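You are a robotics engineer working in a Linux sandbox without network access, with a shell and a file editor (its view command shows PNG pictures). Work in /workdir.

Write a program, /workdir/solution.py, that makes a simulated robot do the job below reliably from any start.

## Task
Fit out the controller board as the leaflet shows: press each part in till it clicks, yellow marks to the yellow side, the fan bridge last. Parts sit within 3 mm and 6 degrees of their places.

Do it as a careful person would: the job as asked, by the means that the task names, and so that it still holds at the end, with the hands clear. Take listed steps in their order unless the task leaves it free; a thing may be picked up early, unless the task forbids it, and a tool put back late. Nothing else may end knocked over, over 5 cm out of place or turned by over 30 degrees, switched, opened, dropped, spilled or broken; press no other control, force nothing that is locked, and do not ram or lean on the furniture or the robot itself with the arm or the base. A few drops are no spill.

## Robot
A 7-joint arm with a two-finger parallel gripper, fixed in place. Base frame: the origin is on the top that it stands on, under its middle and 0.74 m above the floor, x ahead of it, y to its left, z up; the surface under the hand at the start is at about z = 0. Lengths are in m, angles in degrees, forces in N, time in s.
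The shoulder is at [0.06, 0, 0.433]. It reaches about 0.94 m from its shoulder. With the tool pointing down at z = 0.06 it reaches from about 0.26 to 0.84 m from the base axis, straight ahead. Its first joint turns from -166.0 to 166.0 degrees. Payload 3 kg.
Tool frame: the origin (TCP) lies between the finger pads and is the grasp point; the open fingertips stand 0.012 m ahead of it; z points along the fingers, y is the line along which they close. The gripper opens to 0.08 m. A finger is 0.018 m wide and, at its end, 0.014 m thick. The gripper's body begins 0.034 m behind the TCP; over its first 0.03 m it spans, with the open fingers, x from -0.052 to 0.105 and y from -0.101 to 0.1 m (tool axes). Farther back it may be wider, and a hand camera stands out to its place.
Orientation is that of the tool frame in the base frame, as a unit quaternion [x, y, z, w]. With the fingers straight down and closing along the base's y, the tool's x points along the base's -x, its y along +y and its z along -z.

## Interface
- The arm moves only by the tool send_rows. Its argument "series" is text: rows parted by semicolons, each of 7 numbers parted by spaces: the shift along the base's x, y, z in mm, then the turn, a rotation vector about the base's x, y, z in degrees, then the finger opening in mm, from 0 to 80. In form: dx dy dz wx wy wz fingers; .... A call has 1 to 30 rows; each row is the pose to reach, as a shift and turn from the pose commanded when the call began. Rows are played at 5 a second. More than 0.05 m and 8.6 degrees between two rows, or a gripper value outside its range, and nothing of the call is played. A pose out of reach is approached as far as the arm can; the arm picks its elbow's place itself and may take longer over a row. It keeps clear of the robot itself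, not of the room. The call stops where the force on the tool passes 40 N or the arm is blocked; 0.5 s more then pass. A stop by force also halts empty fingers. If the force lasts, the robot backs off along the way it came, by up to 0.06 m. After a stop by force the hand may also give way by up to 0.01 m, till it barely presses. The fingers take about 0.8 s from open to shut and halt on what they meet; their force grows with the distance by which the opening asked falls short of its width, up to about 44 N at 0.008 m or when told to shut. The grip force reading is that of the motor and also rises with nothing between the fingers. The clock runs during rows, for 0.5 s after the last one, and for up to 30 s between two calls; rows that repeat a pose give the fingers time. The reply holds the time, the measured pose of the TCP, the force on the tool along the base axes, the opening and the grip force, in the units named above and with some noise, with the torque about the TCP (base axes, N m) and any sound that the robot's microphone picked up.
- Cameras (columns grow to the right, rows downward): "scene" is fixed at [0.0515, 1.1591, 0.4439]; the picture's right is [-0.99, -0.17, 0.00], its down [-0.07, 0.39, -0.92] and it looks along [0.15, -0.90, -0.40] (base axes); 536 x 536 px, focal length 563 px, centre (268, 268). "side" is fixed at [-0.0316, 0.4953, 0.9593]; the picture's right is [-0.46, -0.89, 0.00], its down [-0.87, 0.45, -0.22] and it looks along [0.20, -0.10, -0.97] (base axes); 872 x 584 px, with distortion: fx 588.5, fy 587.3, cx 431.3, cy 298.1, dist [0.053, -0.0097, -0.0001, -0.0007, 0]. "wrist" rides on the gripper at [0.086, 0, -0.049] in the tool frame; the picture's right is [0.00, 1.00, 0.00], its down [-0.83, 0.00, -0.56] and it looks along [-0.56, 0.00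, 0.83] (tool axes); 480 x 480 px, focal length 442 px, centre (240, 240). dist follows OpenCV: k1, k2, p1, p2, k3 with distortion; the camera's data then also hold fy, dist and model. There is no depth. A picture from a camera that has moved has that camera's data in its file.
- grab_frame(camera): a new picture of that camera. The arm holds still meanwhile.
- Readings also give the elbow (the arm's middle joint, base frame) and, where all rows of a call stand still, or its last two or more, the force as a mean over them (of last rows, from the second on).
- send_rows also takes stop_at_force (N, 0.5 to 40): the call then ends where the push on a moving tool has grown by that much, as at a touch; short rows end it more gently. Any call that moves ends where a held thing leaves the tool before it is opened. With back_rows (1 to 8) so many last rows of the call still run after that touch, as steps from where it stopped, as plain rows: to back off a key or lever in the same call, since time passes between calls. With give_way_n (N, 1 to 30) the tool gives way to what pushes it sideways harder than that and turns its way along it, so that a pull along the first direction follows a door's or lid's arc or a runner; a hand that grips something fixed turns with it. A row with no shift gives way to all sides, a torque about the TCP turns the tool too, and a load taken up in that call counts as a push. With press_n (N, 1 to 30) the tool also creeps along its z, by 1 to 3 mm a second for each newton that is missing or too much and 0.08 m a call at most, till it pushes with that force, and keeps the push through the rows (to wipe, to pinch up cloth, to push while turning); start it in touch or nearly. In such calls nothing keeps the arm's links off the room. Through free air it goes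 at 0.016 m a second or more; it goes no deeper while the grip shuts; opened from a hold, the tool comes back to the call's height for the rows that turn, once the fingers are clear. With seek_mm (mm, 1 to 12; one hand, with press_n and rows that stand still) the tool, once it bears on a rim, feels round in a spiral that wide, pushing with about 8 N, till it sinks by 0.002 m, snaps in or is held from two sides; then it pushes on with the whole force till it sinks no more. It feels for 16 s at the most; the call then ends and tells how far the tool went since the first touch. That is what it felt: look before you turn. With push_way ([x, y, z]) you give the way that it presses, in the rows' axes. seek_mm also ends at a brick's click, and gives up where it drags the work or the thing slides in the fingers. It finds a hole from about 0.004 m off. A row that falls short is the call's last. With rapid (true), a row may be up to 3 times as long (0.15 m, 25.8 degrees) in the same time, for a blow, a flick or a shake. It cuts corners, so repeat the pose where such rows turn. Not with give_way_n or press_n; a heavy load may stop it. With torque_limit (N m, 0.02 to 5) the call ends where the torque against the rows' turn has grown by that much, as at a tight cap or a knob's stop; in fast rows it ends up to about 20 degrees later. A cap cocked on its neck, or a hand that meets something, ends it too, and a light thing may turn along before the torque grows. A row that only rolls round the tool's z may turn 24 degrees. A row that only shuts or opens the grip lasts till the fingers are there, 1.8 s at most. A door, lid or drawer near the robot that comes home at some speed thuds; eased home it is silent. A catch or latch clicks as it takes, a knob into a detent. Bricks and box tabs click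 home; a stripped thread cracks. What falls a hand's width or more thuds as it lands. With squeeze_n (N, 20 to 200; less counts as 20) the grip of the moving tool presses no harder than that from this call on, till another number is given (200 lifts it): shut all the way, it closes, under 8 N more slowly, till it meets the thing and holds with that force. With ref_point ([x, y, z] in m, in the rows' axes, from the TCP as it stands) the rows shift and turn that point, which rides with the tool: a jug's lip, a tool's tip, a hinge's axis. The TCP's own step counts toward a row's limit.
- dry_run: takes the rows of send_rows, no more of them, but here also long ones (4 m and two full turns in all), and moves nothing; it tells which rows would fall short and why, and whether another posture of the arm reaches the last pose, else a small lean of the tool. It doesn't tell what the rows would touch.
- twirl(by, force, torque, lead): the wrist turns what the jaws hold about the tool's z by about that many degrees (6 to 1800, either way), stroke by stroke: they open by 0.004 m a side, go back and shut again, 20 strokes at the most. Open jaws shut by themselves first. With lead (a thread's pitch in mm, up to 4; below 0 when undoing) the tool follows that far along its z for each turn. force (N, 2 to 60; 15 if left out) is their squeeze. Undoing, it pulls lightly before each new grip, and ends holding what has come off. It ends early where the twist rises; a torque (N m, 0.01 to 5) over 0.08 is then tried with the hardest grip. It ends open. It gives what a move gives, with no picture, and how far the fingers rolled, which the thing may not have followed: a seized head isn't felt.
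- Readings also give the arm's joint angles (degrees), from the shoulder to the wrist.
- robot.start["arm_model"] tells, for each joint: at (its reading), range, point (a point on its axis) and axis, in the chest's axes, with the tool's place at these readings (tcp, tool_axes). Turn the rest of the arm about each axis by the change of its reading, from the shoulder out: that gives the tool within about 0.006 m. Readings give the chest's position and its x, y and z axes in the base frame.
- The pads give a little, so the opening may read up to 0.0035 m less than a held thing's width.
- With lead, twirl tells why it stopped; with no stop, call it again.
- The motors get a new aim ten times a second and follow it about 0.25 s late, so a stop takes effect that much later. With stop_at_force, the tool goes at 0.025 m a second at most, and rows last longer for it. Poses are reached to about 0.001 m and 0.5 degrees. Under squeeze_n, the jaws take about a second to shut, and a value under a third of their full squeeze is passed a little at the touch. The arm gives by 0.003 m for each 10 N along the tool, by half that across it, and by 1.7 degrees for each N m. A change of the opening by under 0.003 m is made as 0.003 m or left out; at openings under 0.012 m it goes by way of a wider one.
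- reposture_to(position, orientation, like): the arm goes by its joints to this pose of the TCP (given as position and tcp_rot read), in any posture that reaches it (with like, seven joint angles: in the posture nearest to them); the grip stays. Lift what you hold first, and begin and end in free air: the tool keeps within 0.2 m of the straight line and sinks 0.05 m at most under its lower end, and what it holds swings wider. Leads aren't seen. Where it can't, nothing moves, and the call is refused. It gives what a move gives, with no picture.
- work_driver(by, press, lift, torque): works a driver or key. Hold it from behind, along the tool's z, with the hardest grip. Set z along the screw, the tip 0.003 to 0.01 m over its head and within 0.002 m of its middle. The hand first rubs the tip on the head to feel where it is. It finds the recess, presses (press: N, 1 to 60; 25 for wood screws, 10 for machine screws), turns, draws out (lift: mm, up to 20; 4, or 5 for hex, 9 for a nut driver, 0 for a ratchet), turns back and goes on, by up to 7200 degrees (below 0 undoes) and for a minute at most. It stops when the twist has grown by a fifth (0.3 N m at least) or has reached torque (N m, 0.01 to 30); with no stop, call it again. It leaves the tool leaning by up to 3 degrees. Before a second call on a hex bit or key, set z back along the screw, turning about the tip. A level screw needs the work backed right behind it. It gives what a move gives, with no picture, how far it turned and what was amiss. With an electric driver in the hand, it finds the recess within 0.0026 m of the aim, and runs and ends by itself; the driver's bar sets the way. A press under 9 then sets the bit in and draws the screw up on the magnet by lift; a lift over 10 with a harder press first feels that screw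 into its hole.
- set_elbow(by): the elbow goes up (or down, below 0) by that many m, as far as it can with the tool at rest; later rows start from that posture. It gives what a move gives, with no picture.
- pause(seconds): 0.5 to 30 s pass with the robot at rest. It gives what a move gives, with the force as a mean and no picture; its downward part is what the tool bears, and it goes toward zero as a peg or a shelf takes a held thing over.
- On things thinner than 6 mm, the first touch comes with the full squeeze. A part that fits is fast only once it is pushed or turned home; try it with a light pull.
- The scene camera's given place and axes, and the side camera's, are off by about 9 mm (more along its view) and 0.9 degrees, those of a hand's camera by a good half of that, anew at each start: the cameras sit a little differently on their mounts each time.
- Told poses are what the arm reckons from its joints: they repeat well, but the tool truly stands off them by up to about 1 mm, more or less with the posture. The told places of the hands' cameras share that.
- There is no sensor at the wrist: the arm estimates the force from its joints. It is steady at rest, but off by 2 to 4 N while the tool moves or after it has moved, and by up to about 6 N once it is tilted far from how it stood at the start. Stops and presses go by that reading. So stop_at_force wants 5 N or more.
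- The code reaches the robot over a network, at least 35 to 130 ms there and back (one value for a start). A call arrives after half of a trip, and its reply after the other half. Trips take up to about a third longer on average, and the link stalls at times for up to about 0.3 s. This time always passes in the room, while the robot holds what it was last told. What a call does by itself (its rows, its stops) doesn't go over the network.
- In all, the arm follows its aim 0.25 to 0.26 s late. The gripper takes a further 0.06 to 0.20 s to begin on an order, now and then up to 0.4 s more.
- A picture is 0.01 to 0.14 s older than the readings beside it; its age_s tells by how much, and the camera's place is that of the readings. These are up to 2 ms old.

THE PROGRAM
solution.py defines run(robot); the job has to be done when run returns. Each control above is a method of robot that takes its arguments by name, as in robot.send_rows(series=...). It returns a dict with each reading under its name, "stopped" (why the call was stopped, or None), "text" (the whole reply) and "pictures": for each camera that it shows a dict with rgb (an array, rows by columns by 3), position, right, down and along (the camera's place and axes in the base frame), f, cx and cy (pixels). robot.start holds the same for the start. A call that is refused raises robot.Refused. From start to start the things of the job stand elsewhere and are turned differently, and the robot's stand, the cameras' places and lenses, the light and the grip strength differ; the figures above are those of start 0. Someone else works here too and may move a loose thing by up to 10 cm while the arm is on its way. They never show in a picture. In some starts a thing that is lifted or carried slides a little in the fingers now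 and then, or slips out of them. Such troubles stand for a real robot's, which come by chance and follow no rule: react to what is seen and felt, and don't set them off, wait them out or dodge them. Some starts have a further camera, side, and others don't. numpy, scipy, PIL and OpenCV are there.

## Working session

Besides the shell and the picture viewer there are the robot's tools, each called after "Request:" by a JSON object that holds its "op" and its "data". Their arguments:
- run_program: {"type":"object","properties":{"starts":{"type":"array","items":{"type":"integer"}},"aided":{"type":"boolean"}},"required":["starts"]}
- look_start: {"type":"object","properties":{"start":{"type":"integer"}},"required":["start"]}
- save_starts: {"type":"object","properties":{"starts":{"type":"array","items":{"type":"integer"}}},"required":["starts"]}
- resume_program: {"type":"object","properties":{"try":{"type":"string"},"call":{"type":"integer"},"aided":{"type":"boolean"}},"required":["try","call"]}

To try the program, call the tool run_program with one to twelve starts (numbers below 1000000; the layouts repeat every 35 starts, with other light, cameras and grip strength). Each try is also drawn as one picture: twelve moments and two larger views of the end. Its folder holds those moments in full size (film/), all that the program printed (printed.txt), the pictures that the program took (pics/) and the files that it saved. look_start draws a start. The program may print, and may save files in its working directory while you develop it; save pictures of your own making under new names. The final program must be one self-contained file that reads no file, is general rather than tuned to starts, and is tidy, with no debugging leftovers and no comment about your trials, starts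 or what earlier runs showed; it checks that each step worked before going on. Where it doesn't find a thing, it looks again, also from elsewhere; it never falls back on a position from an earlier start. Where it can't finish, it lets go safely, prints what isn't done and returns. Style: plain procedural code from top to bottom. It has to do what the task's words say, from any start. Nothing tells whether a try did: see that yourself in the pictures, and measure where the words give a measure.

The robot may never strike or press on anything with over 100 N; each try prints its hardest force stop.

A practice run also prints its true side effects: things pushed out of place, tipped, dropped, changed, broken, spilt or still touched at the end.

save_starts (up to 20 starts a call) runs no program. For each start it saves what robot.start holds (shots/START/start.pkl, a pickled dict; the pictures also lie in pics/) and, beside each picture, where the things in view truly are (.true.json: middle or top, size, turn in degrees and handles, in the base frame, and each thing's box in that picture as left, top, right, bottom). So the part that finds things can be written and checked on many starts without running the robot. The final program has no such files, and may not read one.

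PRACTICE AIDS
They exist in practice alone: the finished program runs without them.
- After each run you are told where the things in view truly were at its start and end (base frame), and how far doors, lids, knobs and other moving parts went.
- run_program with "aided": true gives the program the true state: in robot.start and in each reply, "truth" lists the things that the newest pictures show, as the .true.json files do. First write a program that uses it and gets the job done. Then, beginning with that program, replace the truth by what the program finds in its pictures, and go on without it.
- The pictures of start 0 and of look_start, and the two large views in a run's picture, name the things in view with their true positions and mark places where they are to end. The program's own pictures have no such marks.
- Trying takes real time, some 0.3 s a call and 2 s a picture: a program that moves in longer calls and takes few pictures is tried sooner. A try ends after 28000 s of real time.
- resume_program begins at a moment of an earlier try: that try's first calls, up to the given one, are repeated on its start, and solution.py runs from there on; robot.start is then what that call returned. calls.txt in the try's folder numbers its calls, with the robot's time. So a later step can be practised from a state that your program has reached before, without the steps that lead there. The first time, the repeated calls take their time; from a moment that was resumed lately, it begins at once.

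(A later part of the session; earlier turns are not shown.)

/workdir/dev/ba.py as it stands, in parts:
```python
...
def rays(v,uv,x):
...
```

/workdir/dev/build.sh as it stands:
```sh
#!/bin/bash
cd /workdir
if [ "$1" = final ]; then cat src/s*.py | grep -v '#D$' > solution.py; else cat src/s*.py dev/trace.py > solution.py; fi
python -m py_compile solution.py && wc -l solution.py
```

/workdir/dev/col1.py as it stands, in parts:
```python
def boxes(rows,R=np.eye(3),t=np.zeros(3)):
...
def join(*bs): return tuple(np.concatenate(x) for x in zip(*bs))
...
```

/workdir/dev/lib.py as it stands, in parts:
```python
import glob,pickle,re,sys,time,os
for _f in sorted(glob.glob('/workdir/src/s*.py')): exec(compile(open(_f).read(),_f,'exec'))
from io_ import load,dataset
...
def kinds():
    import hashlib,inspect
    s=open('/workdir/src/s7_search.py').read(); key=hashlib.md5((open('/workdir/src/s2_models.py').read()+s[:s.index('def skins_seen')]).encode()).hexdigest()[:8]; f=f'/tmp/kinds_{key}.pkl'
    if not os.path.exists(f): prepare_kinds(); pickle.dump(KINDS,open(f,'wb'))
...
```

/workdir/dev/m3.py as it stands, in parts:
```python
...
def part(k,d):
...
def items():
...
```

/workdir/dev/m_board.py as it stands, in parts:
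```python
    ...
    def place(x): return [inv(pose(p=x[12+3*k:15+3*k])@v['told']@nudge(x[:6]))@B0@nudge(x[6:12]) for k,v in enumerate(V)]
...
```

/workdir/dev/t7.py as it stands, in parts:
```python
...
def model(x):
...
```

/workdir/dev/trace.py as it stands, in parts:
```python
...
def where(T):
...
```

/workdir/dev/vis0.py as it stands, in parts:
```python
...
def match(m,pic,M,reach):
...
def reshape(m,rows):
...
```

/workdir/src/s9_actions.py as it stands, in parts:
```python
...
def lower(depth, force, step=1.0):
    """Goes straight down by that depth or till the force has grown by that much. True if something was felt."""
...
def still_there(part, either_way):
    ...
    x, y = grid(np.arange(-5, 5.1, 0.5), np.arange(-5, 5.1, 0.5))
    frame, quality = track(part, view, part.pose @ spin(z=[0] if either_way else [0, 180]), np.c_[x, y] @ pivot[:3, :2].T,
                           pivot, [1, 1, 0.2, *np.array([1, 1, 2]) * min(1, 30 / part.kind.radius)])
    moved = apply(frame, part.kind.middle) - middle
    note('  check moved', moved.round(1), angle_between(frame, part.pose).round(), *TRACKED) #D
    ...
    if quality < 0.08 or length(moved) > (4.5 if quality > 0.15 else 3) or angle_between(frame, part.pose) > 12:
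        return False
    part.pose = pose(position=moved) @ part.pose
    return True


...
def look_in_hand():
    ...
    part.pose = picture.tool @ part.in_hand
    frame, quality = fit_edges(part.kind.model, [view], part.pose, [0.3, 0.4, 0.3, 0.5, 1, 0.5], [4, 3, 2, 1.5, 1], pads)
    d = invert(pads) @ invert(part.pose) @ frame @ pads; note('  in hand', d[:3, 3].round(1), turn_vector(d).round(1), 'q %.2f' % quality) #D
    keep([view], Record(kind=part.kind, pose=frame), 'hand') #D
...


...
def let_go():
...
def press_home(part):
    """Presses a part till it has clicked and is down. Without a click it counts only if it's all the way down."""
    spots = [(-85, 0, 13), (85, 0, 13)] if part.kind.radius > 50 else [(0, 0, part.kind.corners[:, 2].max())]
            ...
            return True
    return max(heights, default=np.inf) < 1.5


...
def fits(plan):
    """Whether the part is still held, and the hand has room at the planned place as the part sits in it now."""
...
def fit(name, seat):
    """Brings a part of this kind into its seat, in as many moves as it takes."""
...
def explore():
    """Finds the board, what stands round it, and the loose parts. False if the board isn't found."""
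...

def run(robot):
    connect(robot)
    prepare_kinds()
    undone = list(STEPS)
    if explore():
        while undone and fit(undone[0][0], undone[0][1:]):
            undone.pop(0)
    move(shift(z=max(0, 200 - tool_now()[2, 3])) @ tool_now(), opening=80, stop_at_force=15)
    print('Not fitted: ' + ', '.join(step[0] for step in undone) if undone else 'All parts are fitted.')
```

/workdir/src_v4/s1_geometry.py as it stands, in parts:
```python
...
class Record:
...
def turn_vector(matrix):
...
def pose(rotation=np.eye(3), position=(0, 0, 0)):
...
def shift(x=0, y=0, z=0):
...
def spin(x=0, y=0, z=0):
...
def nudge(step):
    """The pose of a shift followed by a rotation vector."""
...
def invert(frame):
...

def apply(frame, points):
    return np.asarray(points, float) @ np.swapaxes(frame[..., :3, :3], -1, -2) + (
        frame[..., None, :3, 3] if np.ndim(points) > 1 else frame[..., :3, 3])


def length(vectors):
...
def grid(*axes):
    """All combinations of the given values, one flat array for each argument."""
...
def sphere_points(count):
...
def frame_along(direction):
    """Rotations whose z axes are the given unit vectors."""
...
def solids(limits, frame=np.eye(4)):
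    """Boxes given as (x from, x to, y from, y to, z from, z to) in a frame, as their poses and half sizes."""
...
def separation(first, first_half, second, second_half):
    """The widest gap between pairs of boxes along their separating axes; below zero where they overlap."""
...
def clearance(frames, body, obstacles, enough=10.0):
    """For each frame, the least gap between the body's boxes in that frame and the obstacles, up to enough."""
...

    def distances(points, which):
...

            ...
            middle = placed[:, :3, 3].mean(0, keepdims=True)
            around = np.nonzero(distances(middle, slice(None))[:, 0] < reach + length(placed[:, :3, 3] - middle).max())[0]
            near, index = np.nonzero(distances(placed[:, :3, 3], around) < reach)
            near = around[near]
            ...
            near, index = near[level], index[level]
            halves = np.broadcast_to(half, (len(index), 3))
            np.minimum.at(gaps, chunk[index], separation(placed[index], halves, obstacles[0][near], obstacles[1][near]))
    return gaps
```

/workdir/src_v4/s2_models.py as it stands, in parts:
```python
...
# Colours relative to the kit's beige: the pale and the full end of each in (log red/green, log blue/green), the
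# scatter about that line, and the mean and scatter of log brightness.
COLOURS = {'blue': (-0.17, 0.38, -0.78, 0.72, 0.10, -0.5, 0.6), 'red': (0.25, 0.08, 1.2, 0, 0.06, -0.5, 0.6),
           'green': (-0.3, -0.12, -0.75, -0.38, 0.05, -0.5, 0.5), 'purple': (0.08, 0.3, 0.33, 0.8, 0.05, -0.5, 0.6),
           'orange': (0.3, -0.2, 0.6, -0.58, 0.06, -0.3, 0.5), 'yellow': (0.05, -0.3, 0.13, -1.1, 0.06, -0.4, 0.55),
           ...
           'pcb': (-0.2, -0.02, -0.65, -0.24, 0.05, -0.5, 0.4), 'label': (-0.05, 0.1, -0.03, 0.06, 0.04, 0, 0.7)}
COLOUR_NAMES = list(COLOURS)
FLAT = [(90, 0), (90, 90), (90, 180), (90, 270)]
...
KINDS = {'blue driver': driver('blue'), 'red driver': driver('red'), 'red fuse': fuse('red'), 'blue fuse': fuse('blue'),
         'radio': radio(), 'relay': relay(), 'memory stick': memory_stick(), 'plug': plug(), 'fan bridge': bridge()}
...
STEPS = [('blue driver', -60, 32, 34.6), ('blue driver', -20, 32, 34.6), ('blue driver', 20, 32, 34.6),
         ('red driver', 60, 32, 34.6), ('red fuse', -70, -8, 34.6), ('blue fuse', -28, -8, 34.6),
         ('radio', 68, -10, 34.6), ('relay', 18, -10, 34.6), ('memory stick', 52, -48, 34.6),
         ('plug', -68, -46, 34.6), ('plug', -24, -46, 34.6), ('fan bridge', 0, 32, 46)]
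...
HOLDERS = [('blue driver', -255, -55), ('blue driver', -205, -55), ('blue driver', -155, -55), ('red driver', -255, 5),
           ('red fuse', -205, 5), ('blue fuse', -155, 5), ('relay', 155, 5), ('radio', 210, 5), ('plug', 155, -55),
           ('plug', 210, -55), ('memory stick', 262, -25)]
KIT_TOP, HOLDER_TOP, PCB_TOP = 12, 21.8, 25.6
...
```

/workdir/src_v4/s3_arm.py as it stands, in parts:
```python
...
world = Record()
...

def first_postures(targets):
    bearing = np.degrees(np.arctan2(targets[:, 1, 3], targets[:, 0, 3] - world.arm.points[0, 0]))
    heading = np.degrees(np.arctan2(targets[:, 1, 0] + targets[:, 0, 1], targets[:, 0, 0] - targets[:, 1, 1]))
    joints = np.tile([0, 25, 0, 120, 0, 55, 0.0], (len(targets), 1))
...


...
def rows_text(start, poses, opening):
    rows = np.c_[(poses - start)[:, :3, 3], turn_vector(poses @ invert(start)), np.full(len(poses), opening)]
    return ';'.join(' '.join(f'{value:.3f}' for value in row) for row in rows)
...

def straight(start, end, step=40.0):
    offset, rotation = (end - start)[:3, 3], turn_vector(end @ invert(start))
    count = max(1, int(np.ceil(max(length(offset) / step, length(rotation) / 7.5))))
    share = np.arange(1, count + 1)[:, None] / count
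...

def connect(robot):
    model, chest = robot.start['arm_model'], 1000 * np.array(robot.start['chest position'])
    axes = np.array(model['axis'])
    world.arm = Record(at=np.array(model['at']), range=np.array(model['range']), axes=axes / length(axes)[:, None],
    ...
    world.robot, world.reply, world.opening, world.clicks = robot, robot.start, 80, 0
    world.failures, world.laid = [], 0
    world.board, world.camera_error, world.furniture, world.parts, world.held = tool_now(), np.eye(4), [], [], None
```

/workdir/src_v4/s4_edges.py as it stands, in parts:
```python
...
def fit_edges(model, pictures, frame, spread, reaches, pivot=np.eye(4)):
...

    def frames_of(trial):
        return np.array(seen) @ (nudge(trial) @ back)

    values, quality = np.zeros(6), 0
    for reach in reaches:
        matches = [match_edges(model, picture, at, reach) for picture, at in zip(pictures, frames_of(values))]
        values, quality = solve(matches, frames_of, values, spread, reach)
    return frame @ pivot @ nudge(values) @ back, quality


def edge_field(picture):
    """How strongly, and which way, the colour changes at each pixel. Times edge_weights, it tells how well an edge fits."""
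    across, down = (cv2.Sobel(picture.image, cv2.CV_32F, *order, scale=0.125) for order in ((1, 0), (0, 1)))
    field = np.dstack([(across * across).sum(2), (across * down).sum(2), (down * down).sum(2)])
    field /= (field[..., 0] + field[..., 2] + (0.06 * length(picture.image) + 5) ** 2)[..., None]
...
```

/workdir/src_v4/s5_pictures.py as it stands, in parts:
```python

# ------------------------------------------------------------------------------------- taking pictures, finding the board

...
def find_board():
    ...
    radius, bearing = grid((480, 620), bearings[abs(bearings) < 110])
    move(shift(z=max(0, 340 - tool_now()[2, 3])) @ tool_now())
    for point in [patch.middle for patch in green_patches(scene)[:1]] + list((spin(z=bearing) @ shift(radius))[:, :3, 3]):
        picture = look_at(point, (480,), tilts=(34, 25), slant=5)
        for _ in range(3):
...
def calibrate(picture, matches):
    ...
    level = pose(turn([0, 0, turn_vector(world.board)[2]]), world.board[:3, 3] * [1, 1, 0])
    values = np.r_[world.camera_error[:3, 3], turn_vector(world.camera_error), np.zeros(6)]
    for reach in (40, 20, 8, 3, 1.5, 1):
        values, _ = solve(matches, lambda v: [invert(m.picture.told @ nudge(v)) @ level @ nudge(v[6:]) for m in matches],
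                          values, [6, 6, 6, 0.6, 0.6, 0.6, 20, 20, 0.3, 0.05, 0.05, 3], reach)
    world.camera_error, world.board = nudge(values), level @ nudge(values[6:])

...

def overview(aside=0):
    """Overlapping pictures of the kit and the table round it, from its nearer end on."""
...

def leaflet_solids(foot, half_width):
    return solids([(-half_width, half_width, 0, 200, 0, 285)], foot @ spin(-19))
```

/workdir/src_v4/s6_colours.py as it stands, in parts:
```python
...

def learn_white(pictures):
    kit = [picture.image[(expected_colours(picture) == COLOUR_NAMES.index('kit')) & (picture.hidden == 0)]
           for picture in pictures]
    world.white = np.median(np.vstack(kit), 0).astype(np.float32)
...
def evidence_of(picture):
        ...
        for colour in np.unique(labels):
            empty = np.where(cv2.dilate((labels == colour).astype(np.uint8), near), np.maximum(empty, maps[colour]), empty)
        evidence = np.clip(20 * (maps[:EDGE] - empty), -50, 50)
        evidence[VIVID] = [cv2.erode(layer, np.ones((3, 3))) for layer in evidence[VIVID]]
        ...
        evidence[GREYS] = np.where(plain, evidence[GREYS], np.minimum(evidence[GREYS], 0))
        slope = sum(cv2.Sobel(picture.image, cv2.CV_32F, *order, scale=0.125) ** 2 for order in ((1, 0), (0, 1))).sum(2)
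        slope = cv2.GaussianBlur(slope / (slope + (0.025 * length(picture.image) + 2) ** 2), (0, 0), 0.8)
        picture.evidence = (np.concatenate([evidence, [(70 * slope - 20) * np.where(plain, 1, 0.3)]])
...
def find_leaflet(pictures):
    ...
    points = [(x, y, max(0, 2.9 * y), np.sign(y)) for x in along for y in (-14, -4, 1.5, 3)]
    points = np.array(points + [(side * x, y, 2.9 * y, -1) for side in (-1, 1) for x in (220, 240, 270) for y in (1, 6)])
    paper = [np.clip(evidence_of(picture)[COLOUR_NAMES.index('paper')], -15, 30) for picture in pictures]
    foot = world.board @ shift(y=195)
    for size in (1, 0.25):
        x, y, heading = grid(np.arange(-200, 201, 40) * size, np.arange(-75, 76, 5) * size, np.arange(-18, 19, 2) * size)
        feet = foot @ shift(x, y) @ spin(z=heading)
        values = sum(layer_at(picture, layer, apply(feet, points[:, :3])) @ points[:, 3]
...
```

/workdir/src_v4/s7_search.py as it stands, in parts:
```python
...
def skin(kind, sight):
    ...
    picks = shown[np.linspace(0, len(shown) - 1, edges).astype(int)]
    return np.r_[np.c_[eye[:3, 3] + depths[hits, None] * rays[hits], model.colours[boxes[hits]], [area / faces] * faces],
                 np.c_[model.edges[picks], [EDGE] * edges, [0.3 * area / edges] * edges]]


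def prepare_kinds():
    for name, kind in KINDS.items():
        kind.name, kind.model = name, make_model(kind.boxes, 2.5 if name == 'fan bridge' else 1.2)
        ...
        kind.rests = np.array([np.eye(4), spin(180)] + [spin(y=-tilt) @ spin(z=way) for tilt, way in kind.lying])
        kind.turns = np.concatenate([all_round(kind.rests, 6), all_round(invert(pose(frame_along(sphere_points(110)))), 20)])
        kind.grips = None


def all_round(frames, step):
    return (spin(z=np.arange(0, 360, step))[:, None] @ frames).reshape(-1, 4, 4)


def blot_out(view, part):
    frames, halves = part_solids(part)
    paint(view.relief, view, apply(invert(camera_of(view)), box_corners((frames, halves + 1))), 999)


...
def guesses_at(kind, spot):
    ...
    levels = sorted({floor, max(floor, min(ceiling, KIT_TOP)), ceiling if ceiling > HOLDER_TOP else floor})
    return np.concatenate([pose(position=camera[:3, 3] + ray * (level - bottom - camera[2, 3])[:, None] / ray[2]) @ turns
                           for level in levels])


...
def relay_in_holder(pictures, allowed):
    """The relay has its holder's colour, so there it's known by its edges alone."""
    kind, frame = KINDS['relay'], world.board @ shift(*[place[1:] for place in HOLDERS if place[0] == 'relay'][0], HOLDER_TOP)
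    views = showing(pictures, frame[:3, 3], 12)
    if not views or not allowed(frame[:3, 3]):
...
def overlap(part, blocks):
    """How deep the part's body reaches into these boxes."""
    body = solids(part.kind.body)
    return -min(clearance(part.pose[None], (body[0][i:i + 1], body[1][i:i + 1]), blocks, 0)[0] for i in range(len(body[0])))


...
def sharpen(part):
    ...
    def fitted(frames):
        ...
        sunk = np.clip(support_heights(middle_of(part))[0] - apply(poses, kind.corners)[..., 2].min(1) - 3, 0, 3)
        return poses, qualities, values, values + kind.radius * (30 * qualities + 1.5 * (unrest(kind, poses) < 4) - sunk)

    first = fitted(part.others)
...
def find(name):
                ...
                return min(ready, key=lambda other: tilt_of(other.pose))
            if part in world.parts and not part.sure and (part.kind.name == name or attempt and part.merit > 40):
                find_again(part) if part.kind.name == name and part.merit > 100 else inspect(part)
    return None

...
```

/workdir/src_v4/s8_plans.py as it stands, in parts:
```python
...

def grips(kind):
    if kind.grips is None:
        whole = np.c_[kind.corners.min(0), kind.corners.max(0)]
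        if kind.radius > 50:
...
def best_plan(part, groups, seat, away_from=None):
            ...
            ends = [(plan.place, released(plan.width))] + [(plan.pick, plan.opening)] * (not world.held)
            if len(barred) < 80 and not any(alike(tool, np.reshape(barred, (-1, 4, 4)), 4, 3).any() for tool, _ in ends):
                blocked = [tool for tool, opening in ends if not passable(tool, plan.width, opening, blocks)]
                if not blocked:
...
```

```bash
cd /workdir; export OMP_NUM_THREADS=1 OPENBLAS_NUM_THREADS=1; cat dev/t32.py; cat dev/t13.py; (python dev/t32.py 035_start62 12 50 86 > /tmp/before_a.txt 2>&1 &) ; python dev/t13.py 035_start62 50 > /tmp/before_b.txt 2>&1; sleep 20; cat /tmp/before_a.txt /tmp/before_b.txt | cut -c1-200
```

```text
from lib import *
kinds()
run=sys.argv[1]
for i in map(int,sys.argv[2:]):
    p,_=restore(run,i); q=picture_of(run,i-1)
    st=pickle.load(open(f'/workdir/runs/{run}/state{i:03d}.pkl','rb'))
    part=min([x for x in world.parts if not x.seated],key=lambda x:length(project(p,apply(invert(camera_of(p)),middle_of(x)))-240))
    print(i,part.kind.name); recognise([q,p],part)
from lib import *
kinds()
def describe(plan):
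    B = invert(world.board); a, b = B @ plan.pick, B @ plan.place
    st = lambda T: (180 - tilt_of(T)) * np.sign(T[2, 0] + 1e-9)
    return '%s%s w%.0f o%.0f c%.1f pick %+.0f place %+.0f at %s' % (plan.purpose,'' if plan.firm else ' SKEW', plan.width, plan.opening, plan.cost, st(a), st(b), where(plan.goal))
run,i,names=sys.argv[1],int(sys.argv[2]),sys.argv[3:]; restore(run,i); world.held=None; world.failures=[]
print('leaflet',(invert(world.board)@world.leaflet)[:2,3],turn_vector(invert(world.board)@world.leaflet), 'cloth',len(world.furniture[2][0]))
for part in list(world.parts):
    if (part.kind.name in names or not names and part.merit>100) and not part.seated:
        t=time.time(); seat=[s[1:] for s in STEPS if s[0]==part.kind.name][0]
        if not part.sure: settle(part)
        pl=plan_for(part,seat); print(part.kind.name,where(part.pose),'->',pl and describe(pl),'%.1fs'%(time.time()-t))
        if not pl:
            o=in_the_way_of(part,seat); print('   in the way',o and o.kind.name)
            if o: pl=plan_for(o,None,part); print('   ',pl and describe(pl),'%.1fs'%(time.time()-t))
12 blue driver
  seen blue driver (11.5 -113.4 10.8) tilt 105 merit 209.0 0.29 
50 radio
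  seen red fuse (279.2 100.3 13.9) tilt 90 merit 286.0 0.34 
  seen radio (242.6 95.6 17.4) tilt 0 merit 313.0 0.3 
86 plug
  seen plug (149.1 67.5 18.1) tilt 90 merit 356.0 0.27 
leaflet [-39.96 188.75] [-0.  -0.   2.5] cloth 1
fan bridge (-185.3 94.3 22.0) tilt 0 -> seat w40 o50 c3.1 pick -0 place +0 at (0.0 32.0 46.0) tilt 0 3.5s
plug (149.4 67.6 18.1) tilt 90 -> stand w21 o31 c13.7 pick -30 place +56 at (270.2 46.1 19.0) tilt 4 3.3s
plug (348.7 25.8 5.9) tilt 97 -> lay w21 o31 c19.8 pick +10 place +3 at (-150.0 -82.4 18.5) tilt 90 2.6s
blue fuse (-6.0 115.0 14.3) tilt 71 -> lay w19 o29 c19.4 pick +19 place +0 at (-150.0 -82.9 14.5) tilt 90 2.5s
memory stick (261.8 -26.1 21.2) tilt 0 -> seat w17 o27 c6.6 pick -9 place -9 at (52.0 -48.0 34.6) tilt 0 2.0s
radio (242.6 95.5 15.3) tilt 14 -> seat w20 o30 c6.2 pick -14 place +0 at (68.0 -10.0 34.6) tilt 0 4.1s
red fuse (279.8 100.3 13.9) tilt 90 -> slot w19 o29 c19.6 pick +57 place -33 at (-255.0 -1.3 21.8) tilt 0 1.7s
```

```bash
cd /workdir; export OMP_NUM_THREADS=1 OPENBLAS_NUM_THREADS=1; cat > /tmp/tidy.py <<'E'
def edit(name, *pairs):
    p='/workdir/src/'+name; s=open(p).read()
    for a,b in pairs:
        assert s.count(a)==1,(name,a,s.count(a)); s=s.replace(a,b)
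    open(p,'w').write(s)

edit('s1_geometry.py',
('''            around = np.nonzero(distances(middle, slice(None))[:, 0] < reach + length(placed[:, :3, 3] - middle).max())[0]
''','''            extent = length(placed[:, :3, 3] - middle).max()
            around = np.nonzero(distances(middle, slice(None))[:, 0] < reach + extent)[0]
'''),
('''            halves = np.broadcast_to(half, (len(index), 3))
            np.minimum.at(gaps, chunk[index], separation(placed[index], halves, obstacles[0][near], obstacles[1][near]))
''','''            halves = np.broadcast_to(half, (len(index), 3))
            apart = separation(placed[index], halves, obstacles[0][near], obstacles[1][near])
            np.minimum.at(gaps, chunk[index], apart)
'''),
('''def apply(frame, points):
    return np.asarray(points, float) @ np.swapaxes(frame[..., :3, :3], -1, -2) + (
        frame[..., None, :3, 3] if np.ndim(points) > 1 else frame[..., :3, 3])
''','''def apply(frame, points):
    origin = frame[..., None, :3, 3] if np.ndim(points) > 1 else frame[..., :3, 3]
    return np.asarray(points, float) @ np.swapaxes(frame[..., :3, :3], -1, -2) + origin
'''))

s=open('/workdir/src/s2_models.py').read()
a=s.index("COLOURS = {"); b=s.index("COLOUR_NAMES")
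ns={}; exec(s[a:b],ns)
s=s[:a]+"COLOURS = {\n"+''.join(f"    {k!r}: {v},\n" for k,v in ns['COLOURS'].items())+"}\n"+s[b:]
s=s.replace('''# scatter about that line, and the mean and scatter of log brightness.''','''# scatter about that line, and the mean and scatter of log brightness. The parts' colours come first, up to 'paper'.''')
open('/workdir/src/s2_models.py','w').write(s)

edit('s3_arm.py',
('''np.full(len(poses), opening)]''','''np.full(len(poses), min(opening, 80))]'''),
('''def connect(robot):
''','''def connect(robot):
    """Reads the arm's model and starts with nothing known about the scene."""
'''),
('''    world.failures, world.laid = [], 0
    world.board, world.camera_error, world.furniture, world.parts, world.held = tool_now(), np.eye(4), [], [], None
''','''    world.board, world.camera_error, world.furniture = tool_now(), np.eye(4), []
    world.parts, world.held, world.failures, world.laid = [], None, [], 0
'''),
('''def first_postures(targets):
''','''def first_postures(targets):
    """Rough joint angles for tool poses, with the elbow up."""
'''),
('''def straight(start, end, step=40.0):
''','''def straight(start, end, step=40.0):
    """Poses on the straight way to the end, at most a step apart."""
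'''))

edit('s4_edges.py',
('''    """How strongly, and which way, the colour changes at each pixel. Times edge_weights, it tells how well an edge fits."""''',
 '''    """How strongly, and which way, the colour changes at each pixel. Times edge_weights: how well an edge fits."""'''))

edit('s5_pictures.py',
('''# ------------------------------------------------------------------------------------- taking pictures, finding the board''',
 '''# --------------------------------------------------------------------------------- taking pictures, finding the board'''),
('''    move(shift(z=max(0, 340 - tool_now()[2, 3])) @ tool_now())
    for point in [patch.middle for patch in green_patches(scene)[:1]] + list((spin(z=bearing) @ shift(radius))[:, :3, 3]):
''','''    points = [patch.middle for patch in green_patches(scene)[:1]] + list((spin(z=bearing) @ shift(radius))[:, :3, 3])
    move(shift(z=max(0, 340 - tool_now()[2, 3])) @ tool_now())
    for point in points:
'''),
('''    values = np.r_[world.camera_error[:3, 3], turn_vector(world.camera_error), np.zeros(6)]
    for reach in (40, 20, 8, 3, 1.5, 1):
        values, _ = solve(matches, lambda v: [invert(m.picture.told @ nudge(v)) @ level @ nudge(v[6:]) for m in matches],
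                          values, [6, 6, 6, 0.6, 0.6, 0.6, 20, 20, 0.3, 0.05, 0.05, 3], reach)
''','''
    def frames_of(trial):
        return [invert(match.picture.told @ nudge(trial)) @ level @ nudge(trial[6:]) for match in matches]

    values = np.r_[world.camera_error[:3, 3], turn_vector(world.camera_error), np.zeros(6)]
    for reach in (40, 20, 8, 3, 1.5, 1):
        values, _ = solve(matches, frames_of, values, [6, 6, 6, 0.6, 0.6, 0.6, 20, 20, 0.3, 0.05, 0.05, 3], reach)
'''),
('''

def leaflet_solids(foot, half_width):
    return solids([(-half_width, half_width, 0, 200, 0, 285)], foot @ spin(-19))
''',''),
('''def overview(aside=0):''','''def leaflet_solids(foot, half_width):
    return solids([(-half_width, half_width, 0, 200, 0, 285)], foot @ spin(-19))


def overview(aside=0):'''))

edit('s6_colours.py',
('''            empty = np.where(cv2.dilate((labels == colour).astype(np.uint8), near), np.maximum(empty, maps[colour]), empty)
''','''            region = cv2.dilate((labels == colour).astype(np.uint8), near)
            empty = np.where(region, np.maximum(empty, maps[colour]), empty)
'''),
('''        slope = sum(cv2.Sobel(picture.image, cv2.CV_32F, *order, scale=0.125) ** 2 for order in ((1, 0), (0, 1))).sum(2)
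''','''        across, down = gradients(picture)
        slope = (across ** 2 + down ** 2).sum(2)
'''),
('''    points = np.array(points + [(side * x, y, 2.9 * y, -1) for side in (-1, 1) for x in (220, 240, 270) for y in (1, 6)])
''','''    points += [(side * x, y, 2.9 * y, -1) for side in (-1, 1) for x in (220, 240, 270) for y in (1, 6)]
    points = np.array(points)
'''),
('''        x, y, heading = grid(np.arange(-200, 201, 40) * size, np.arange(-75, 76, 5) * size, np.arange(-18, 19, 2) * size)
''','''        x, y, heading = size * np.array(grid(np.arange(-200, 201, 40), np.arange(-75, 76, 5), np.arange(-18, 19, 2)))
'''),
('''def learn_white(pictures):
''','''def learn_white(pictures):
    """Takes the kit's beige, as this camera shows it in this light, as the measure for all colours."""
'''))

edit('s4_edges.py',
('''def edge_field(picture):''','''def gradients(picture):
    return [cv2.Sobel(picture.image, cv2.CV_32F, *order, scale=0.125) for order in ((1, 0), (0, 1))]


def edge_field(picture):'''),
('''    across, down = (cv2.Sobel(picture.image, cv2.CV_32F, *order, scale=0.125) for order in ((1, 0), (0, 1)))
''','''    across, down = gradients(picture)
'''))

edit('s7_search.py',
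('''    return np.r_[np.c_[eye[:3, 3] + depths[hits, None] * rays[hits], model.colours[boxes[hits]], [area / faces] * faces],
''','''    points = eye[:3, 3] + depths[hits, None] * rays[hits]
    return np.r_[np.c_[points, model.colours[boxes[hits]], [area / faces] * faces],
'''),
('''def prepare_kinds():
    for name''','''def all_round(frames, step):
    return (spin(z=np.arange(0, 360, step))[:, None] @ frames).reshape(-1, 4, 4)


def prepare_kinds():
    """Works out for each kind how it looks from all sides and in which ways it can lie."""
    leans = invert(pose(frame_along(sphere_points(110))))
    for name'''),
('''        kind.turns = np.concatenate([all_round(kind.rests, 6), all_round(invert(pose(frame_along(sphere_points(110)))), 20)])
        kind.grips = None


def all_round(frames, step):
    return (spin(z=np.arange(0, 360, step))[:, None] @ frames).reshape(-1, 4, 4)
''','''        kind.turns = np.concatenate([all_round(kind.rests, 6), all_round(leans, 20)])
        kind.grips = None
'''),
('''    return np.concatenate([pose(position=camera[:3, 3] + ray * (level - bottom - camera[2, 3])[:, None] / ray[2]) @ turns
                           for level in levels])
''','''    places = [camera[:3, 3] + ray * (level - bottom - camera[2, 3])[:, None] / ray[2] for level in levels]
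    return np.concatenate([pose(position=place) @ turns for place in places])
'''),
('''    kind, frame = KINDS['relay'], world.board @ shift(*[place[1:] for place in HOLDERS if place[0] == 'relay'][0], HOLDER_TOP)
''','''    x, y = next(place[1:] for place in HOLDERS if place[0] == 'relay')
    kind, frame = KINDS['relay'], world.board @ shift(x, y, HOLDER_TOP)
'''),
('''    body = solids(part.kind.body)
    return -min(clearance(part.pose[None], (body[0][i:i + 1], body[1][i:i + 1]), blocks, 0)[0] for i in range(len(body[0])))
''','''    return -min(clearance(part.pose[None], solids(limits), blocks, 0)[0] for limits in part.kind.body)
'''),
('''        return poses, qualities, values, values + kind.radius * (30 * qualities + 1.5 * (unrest(kind, poses) < 4) - sunk)
''','''        resting = unrest(kind, poses) < 4
        return poses, qualities, values, values + kind.radius * (30 * qualities + 1.5 * resting - sunk)
'''),
('''            if part in world.parts and not part.sure and (part.kind.name == name or attempt and part.merit > 40):
                find_again(part) if part.kind.name == name and part.merit > 100 else inspect(part)
''','''            if part not in world.parts or part.sure:
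                continue
            if part.kind.name == name and part.merit > 100:
                find_again(part)
            elif part.kind.name == name or attempt and part.merit > 40:
                inspect(part)
'''))

edit('s8_plans.py',
('''            if len(barred) < 80 and not any(alike(tool, np.reshape(barred, (-1, 4, 4)), 4, 3).any() for tool, _ in ends):
''','''            like_barred = any(alike(tool, np.reshape(barred, (-1, 4, 4)), 4, 3).any() for tool, _ in ends)
            if len(barred) < 80 and not like_barred:
'''),
('''def grips(kind):
''','''def grips(kind):
    """The grips on each pair of a kind's faces, worked out when they are first needed."""
'''))

edit('s9_actions.py',
('''    frame, quality = track(part, view, part.pose @ spin(z=[0] if either_way else [0, 180]), np.c_[x, y] @ pivot[:3, :2].T,
                           pivot, [1, 1, 0.2, *np.array([1, 1, 2]) * min(1, 30 / part.kind.radius)])
''','''    turned, swing = part.pose @ spin(z=[0] if either_way else [0, 180]), min(1, 30 / part.kind.radius)
    spread = [1, 1, 0.2, swing, swing, 2 * swing]
    frame, quality = track(part, view, turned, np.c_[x, y] @ pivot[:3, :2].T, pivot, spread)
'''),
('''    frame, quality = fit_edges(part.kind.model, [view], part.pose, [0.3, 0.4, 0.3, 0.5, 1, 0.5], [4, 3, 2, 1.5, 1], pads)
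''','''    spread = [0.3, 0.4, 0.3, 0.5, 1, 0.5]
    frame, quality = fit_edges(part.kind.model, [view], part.pose, spread, [4, 3, 2, 1.5, 1], pads)
'''),
('''    """Presses a part till it has clicked and is down. Without a click it counts only if it's all the way down."""''',
 '''    """Presses a part till it has clicked and is down. False if it doesn't come to that."""'''),
('''    return max(heights, default=np.inf) < 1.5
''','''    return False
'''),
('''def run(robot):
    connect(robot)
    prepare_kinds()
    undone = list(STEPS)
    if explore():
        while undone and fit(undone[0][0], undone[0][1:]):
            undone.pop(0)
    move(shift(z=max(0, 200 - tool_now()[2, 3])) @ tool_now(), opening=80, stop_at_force=15)
''','''def withdraw():
    """Sets down what may still be held, and takes the open hand up and clear."""
    if world.held:
        lower(tool_now()[2, 3], 6, 2)
        let_go()
    move(shift(z=max(0, 200 - tool_now()[2, 3])) @ tool_now(), stop_at_force=15)
    set_fingers(80)


def run(robot):
    connect(robot)
    prepare_kinds()
    undone = list(STEPS)
    try:
        if explore():
            while undone and fit(undone[0][0], undone[0][1:]):
                undone.pop(0)
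    except robot.Refused as refusal:
        print(f'The robot refused a move: {refusal}')
    withdraw()
'''))
E
python /tmp/tidy.py && dev/build.sh && grep -n ".\{121,\}" src/s*.py | grep -v '#D$' | cut -c1-80; (python dev/t32.py 035_start62 12 50 86 > /tmp/after_a.txt 2>&1 &) ; python dev/t13.py 035_start62 50 > /tmp/after_b.txt 2>&1; sleep 25; cat /tmp/after_a.txt /tmp/after_b.txt | cut -c1-200; grep -n "^# --" src/s*.py | awk '{print length($0)-index($0,"#")+1}'
```

```text
1936 solution.py
12 blue driver
  seen blue driver (11.5 -113.4 10.8) tilt 105 merit 209.0 0.29 
50 radio
  seen red fuse (279.2 100.3 13.9) tilt 90 merit 286.0 0.34 
  seen radio (242.6 95.6 17.4) tilt 0 merit 313.0 0.3 
86 plug
  seen plug (149.1 67.5 18.1) tilt 90 merit 356.0 0.27 
leaflet [-39.96 188.75] [-0.  -0.   2.5] cloth 1
fan bridge (-185.3 94.3 22.0) tilt 0 -> seat w40 o50 c3.1 pick -0 place +0 at (0.0 32.0 46.0) tilt 0 3.6s
plug (149.4 67.6 18.1) tilt 90 -> stand w21 o31 c13.7 pick -30 place +56 at (270.2 46.1 19.0) tilt 4 3.9s
plug (348.7 25.8 5.9) tilt 97 -> lay w21 o31 c19.8 pick +10 place +3 at (-150.0 -82.4 18.5) tilt 90 2.8s
blue fuse (-6.0 115.0 14.3) tilt 71 -> lay w19 o29 c19.4 pick +19 place +0 at (-150.0 -82.9 14.5) tilt 90 3.1s
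memory stick (261.8 -26.1 21.2) tilt 0 -> seat w17 o27 c6.6 pick -9 place -9 at (52.0 -48.0 34.6) tilt 0 1.9s
radio (242.6 95.5 15.3) tilt 14 -> seat w20 o30 c6.2 pick -14 place +0 at (68.0 -10.0 34.6) tilt 0 3.3s
red fuse (279.8 100.3 13.9) tilt 90 -> slot w19 o29 c19.6 pick +57 place -33 at (-255.0 -1.3 21.8) tilt 0 1.9s
117
117
119
117
118
118
117
118
118
```

```bash
cd /workdir; python - <<'E'
import glob,re
for p in glob.glob('src/s*.py'):
    s=open(p).read()
    s=re.sub(r'^# -+ (.*)$',lambda m:'# '+'-'*(117-len(m[1]))+' '+m[1],s,flags=re.M)
    open(p,'w').write(s)
E
dev/build.sh; grep -n ".\{121,\}" src/s*.py | grep -v '#D$' | cut -c1-80; df -h /workdir | tail -1
```

```text
1936 solution.py
/dev/vda        252G  4.7G   77G   6% /
```

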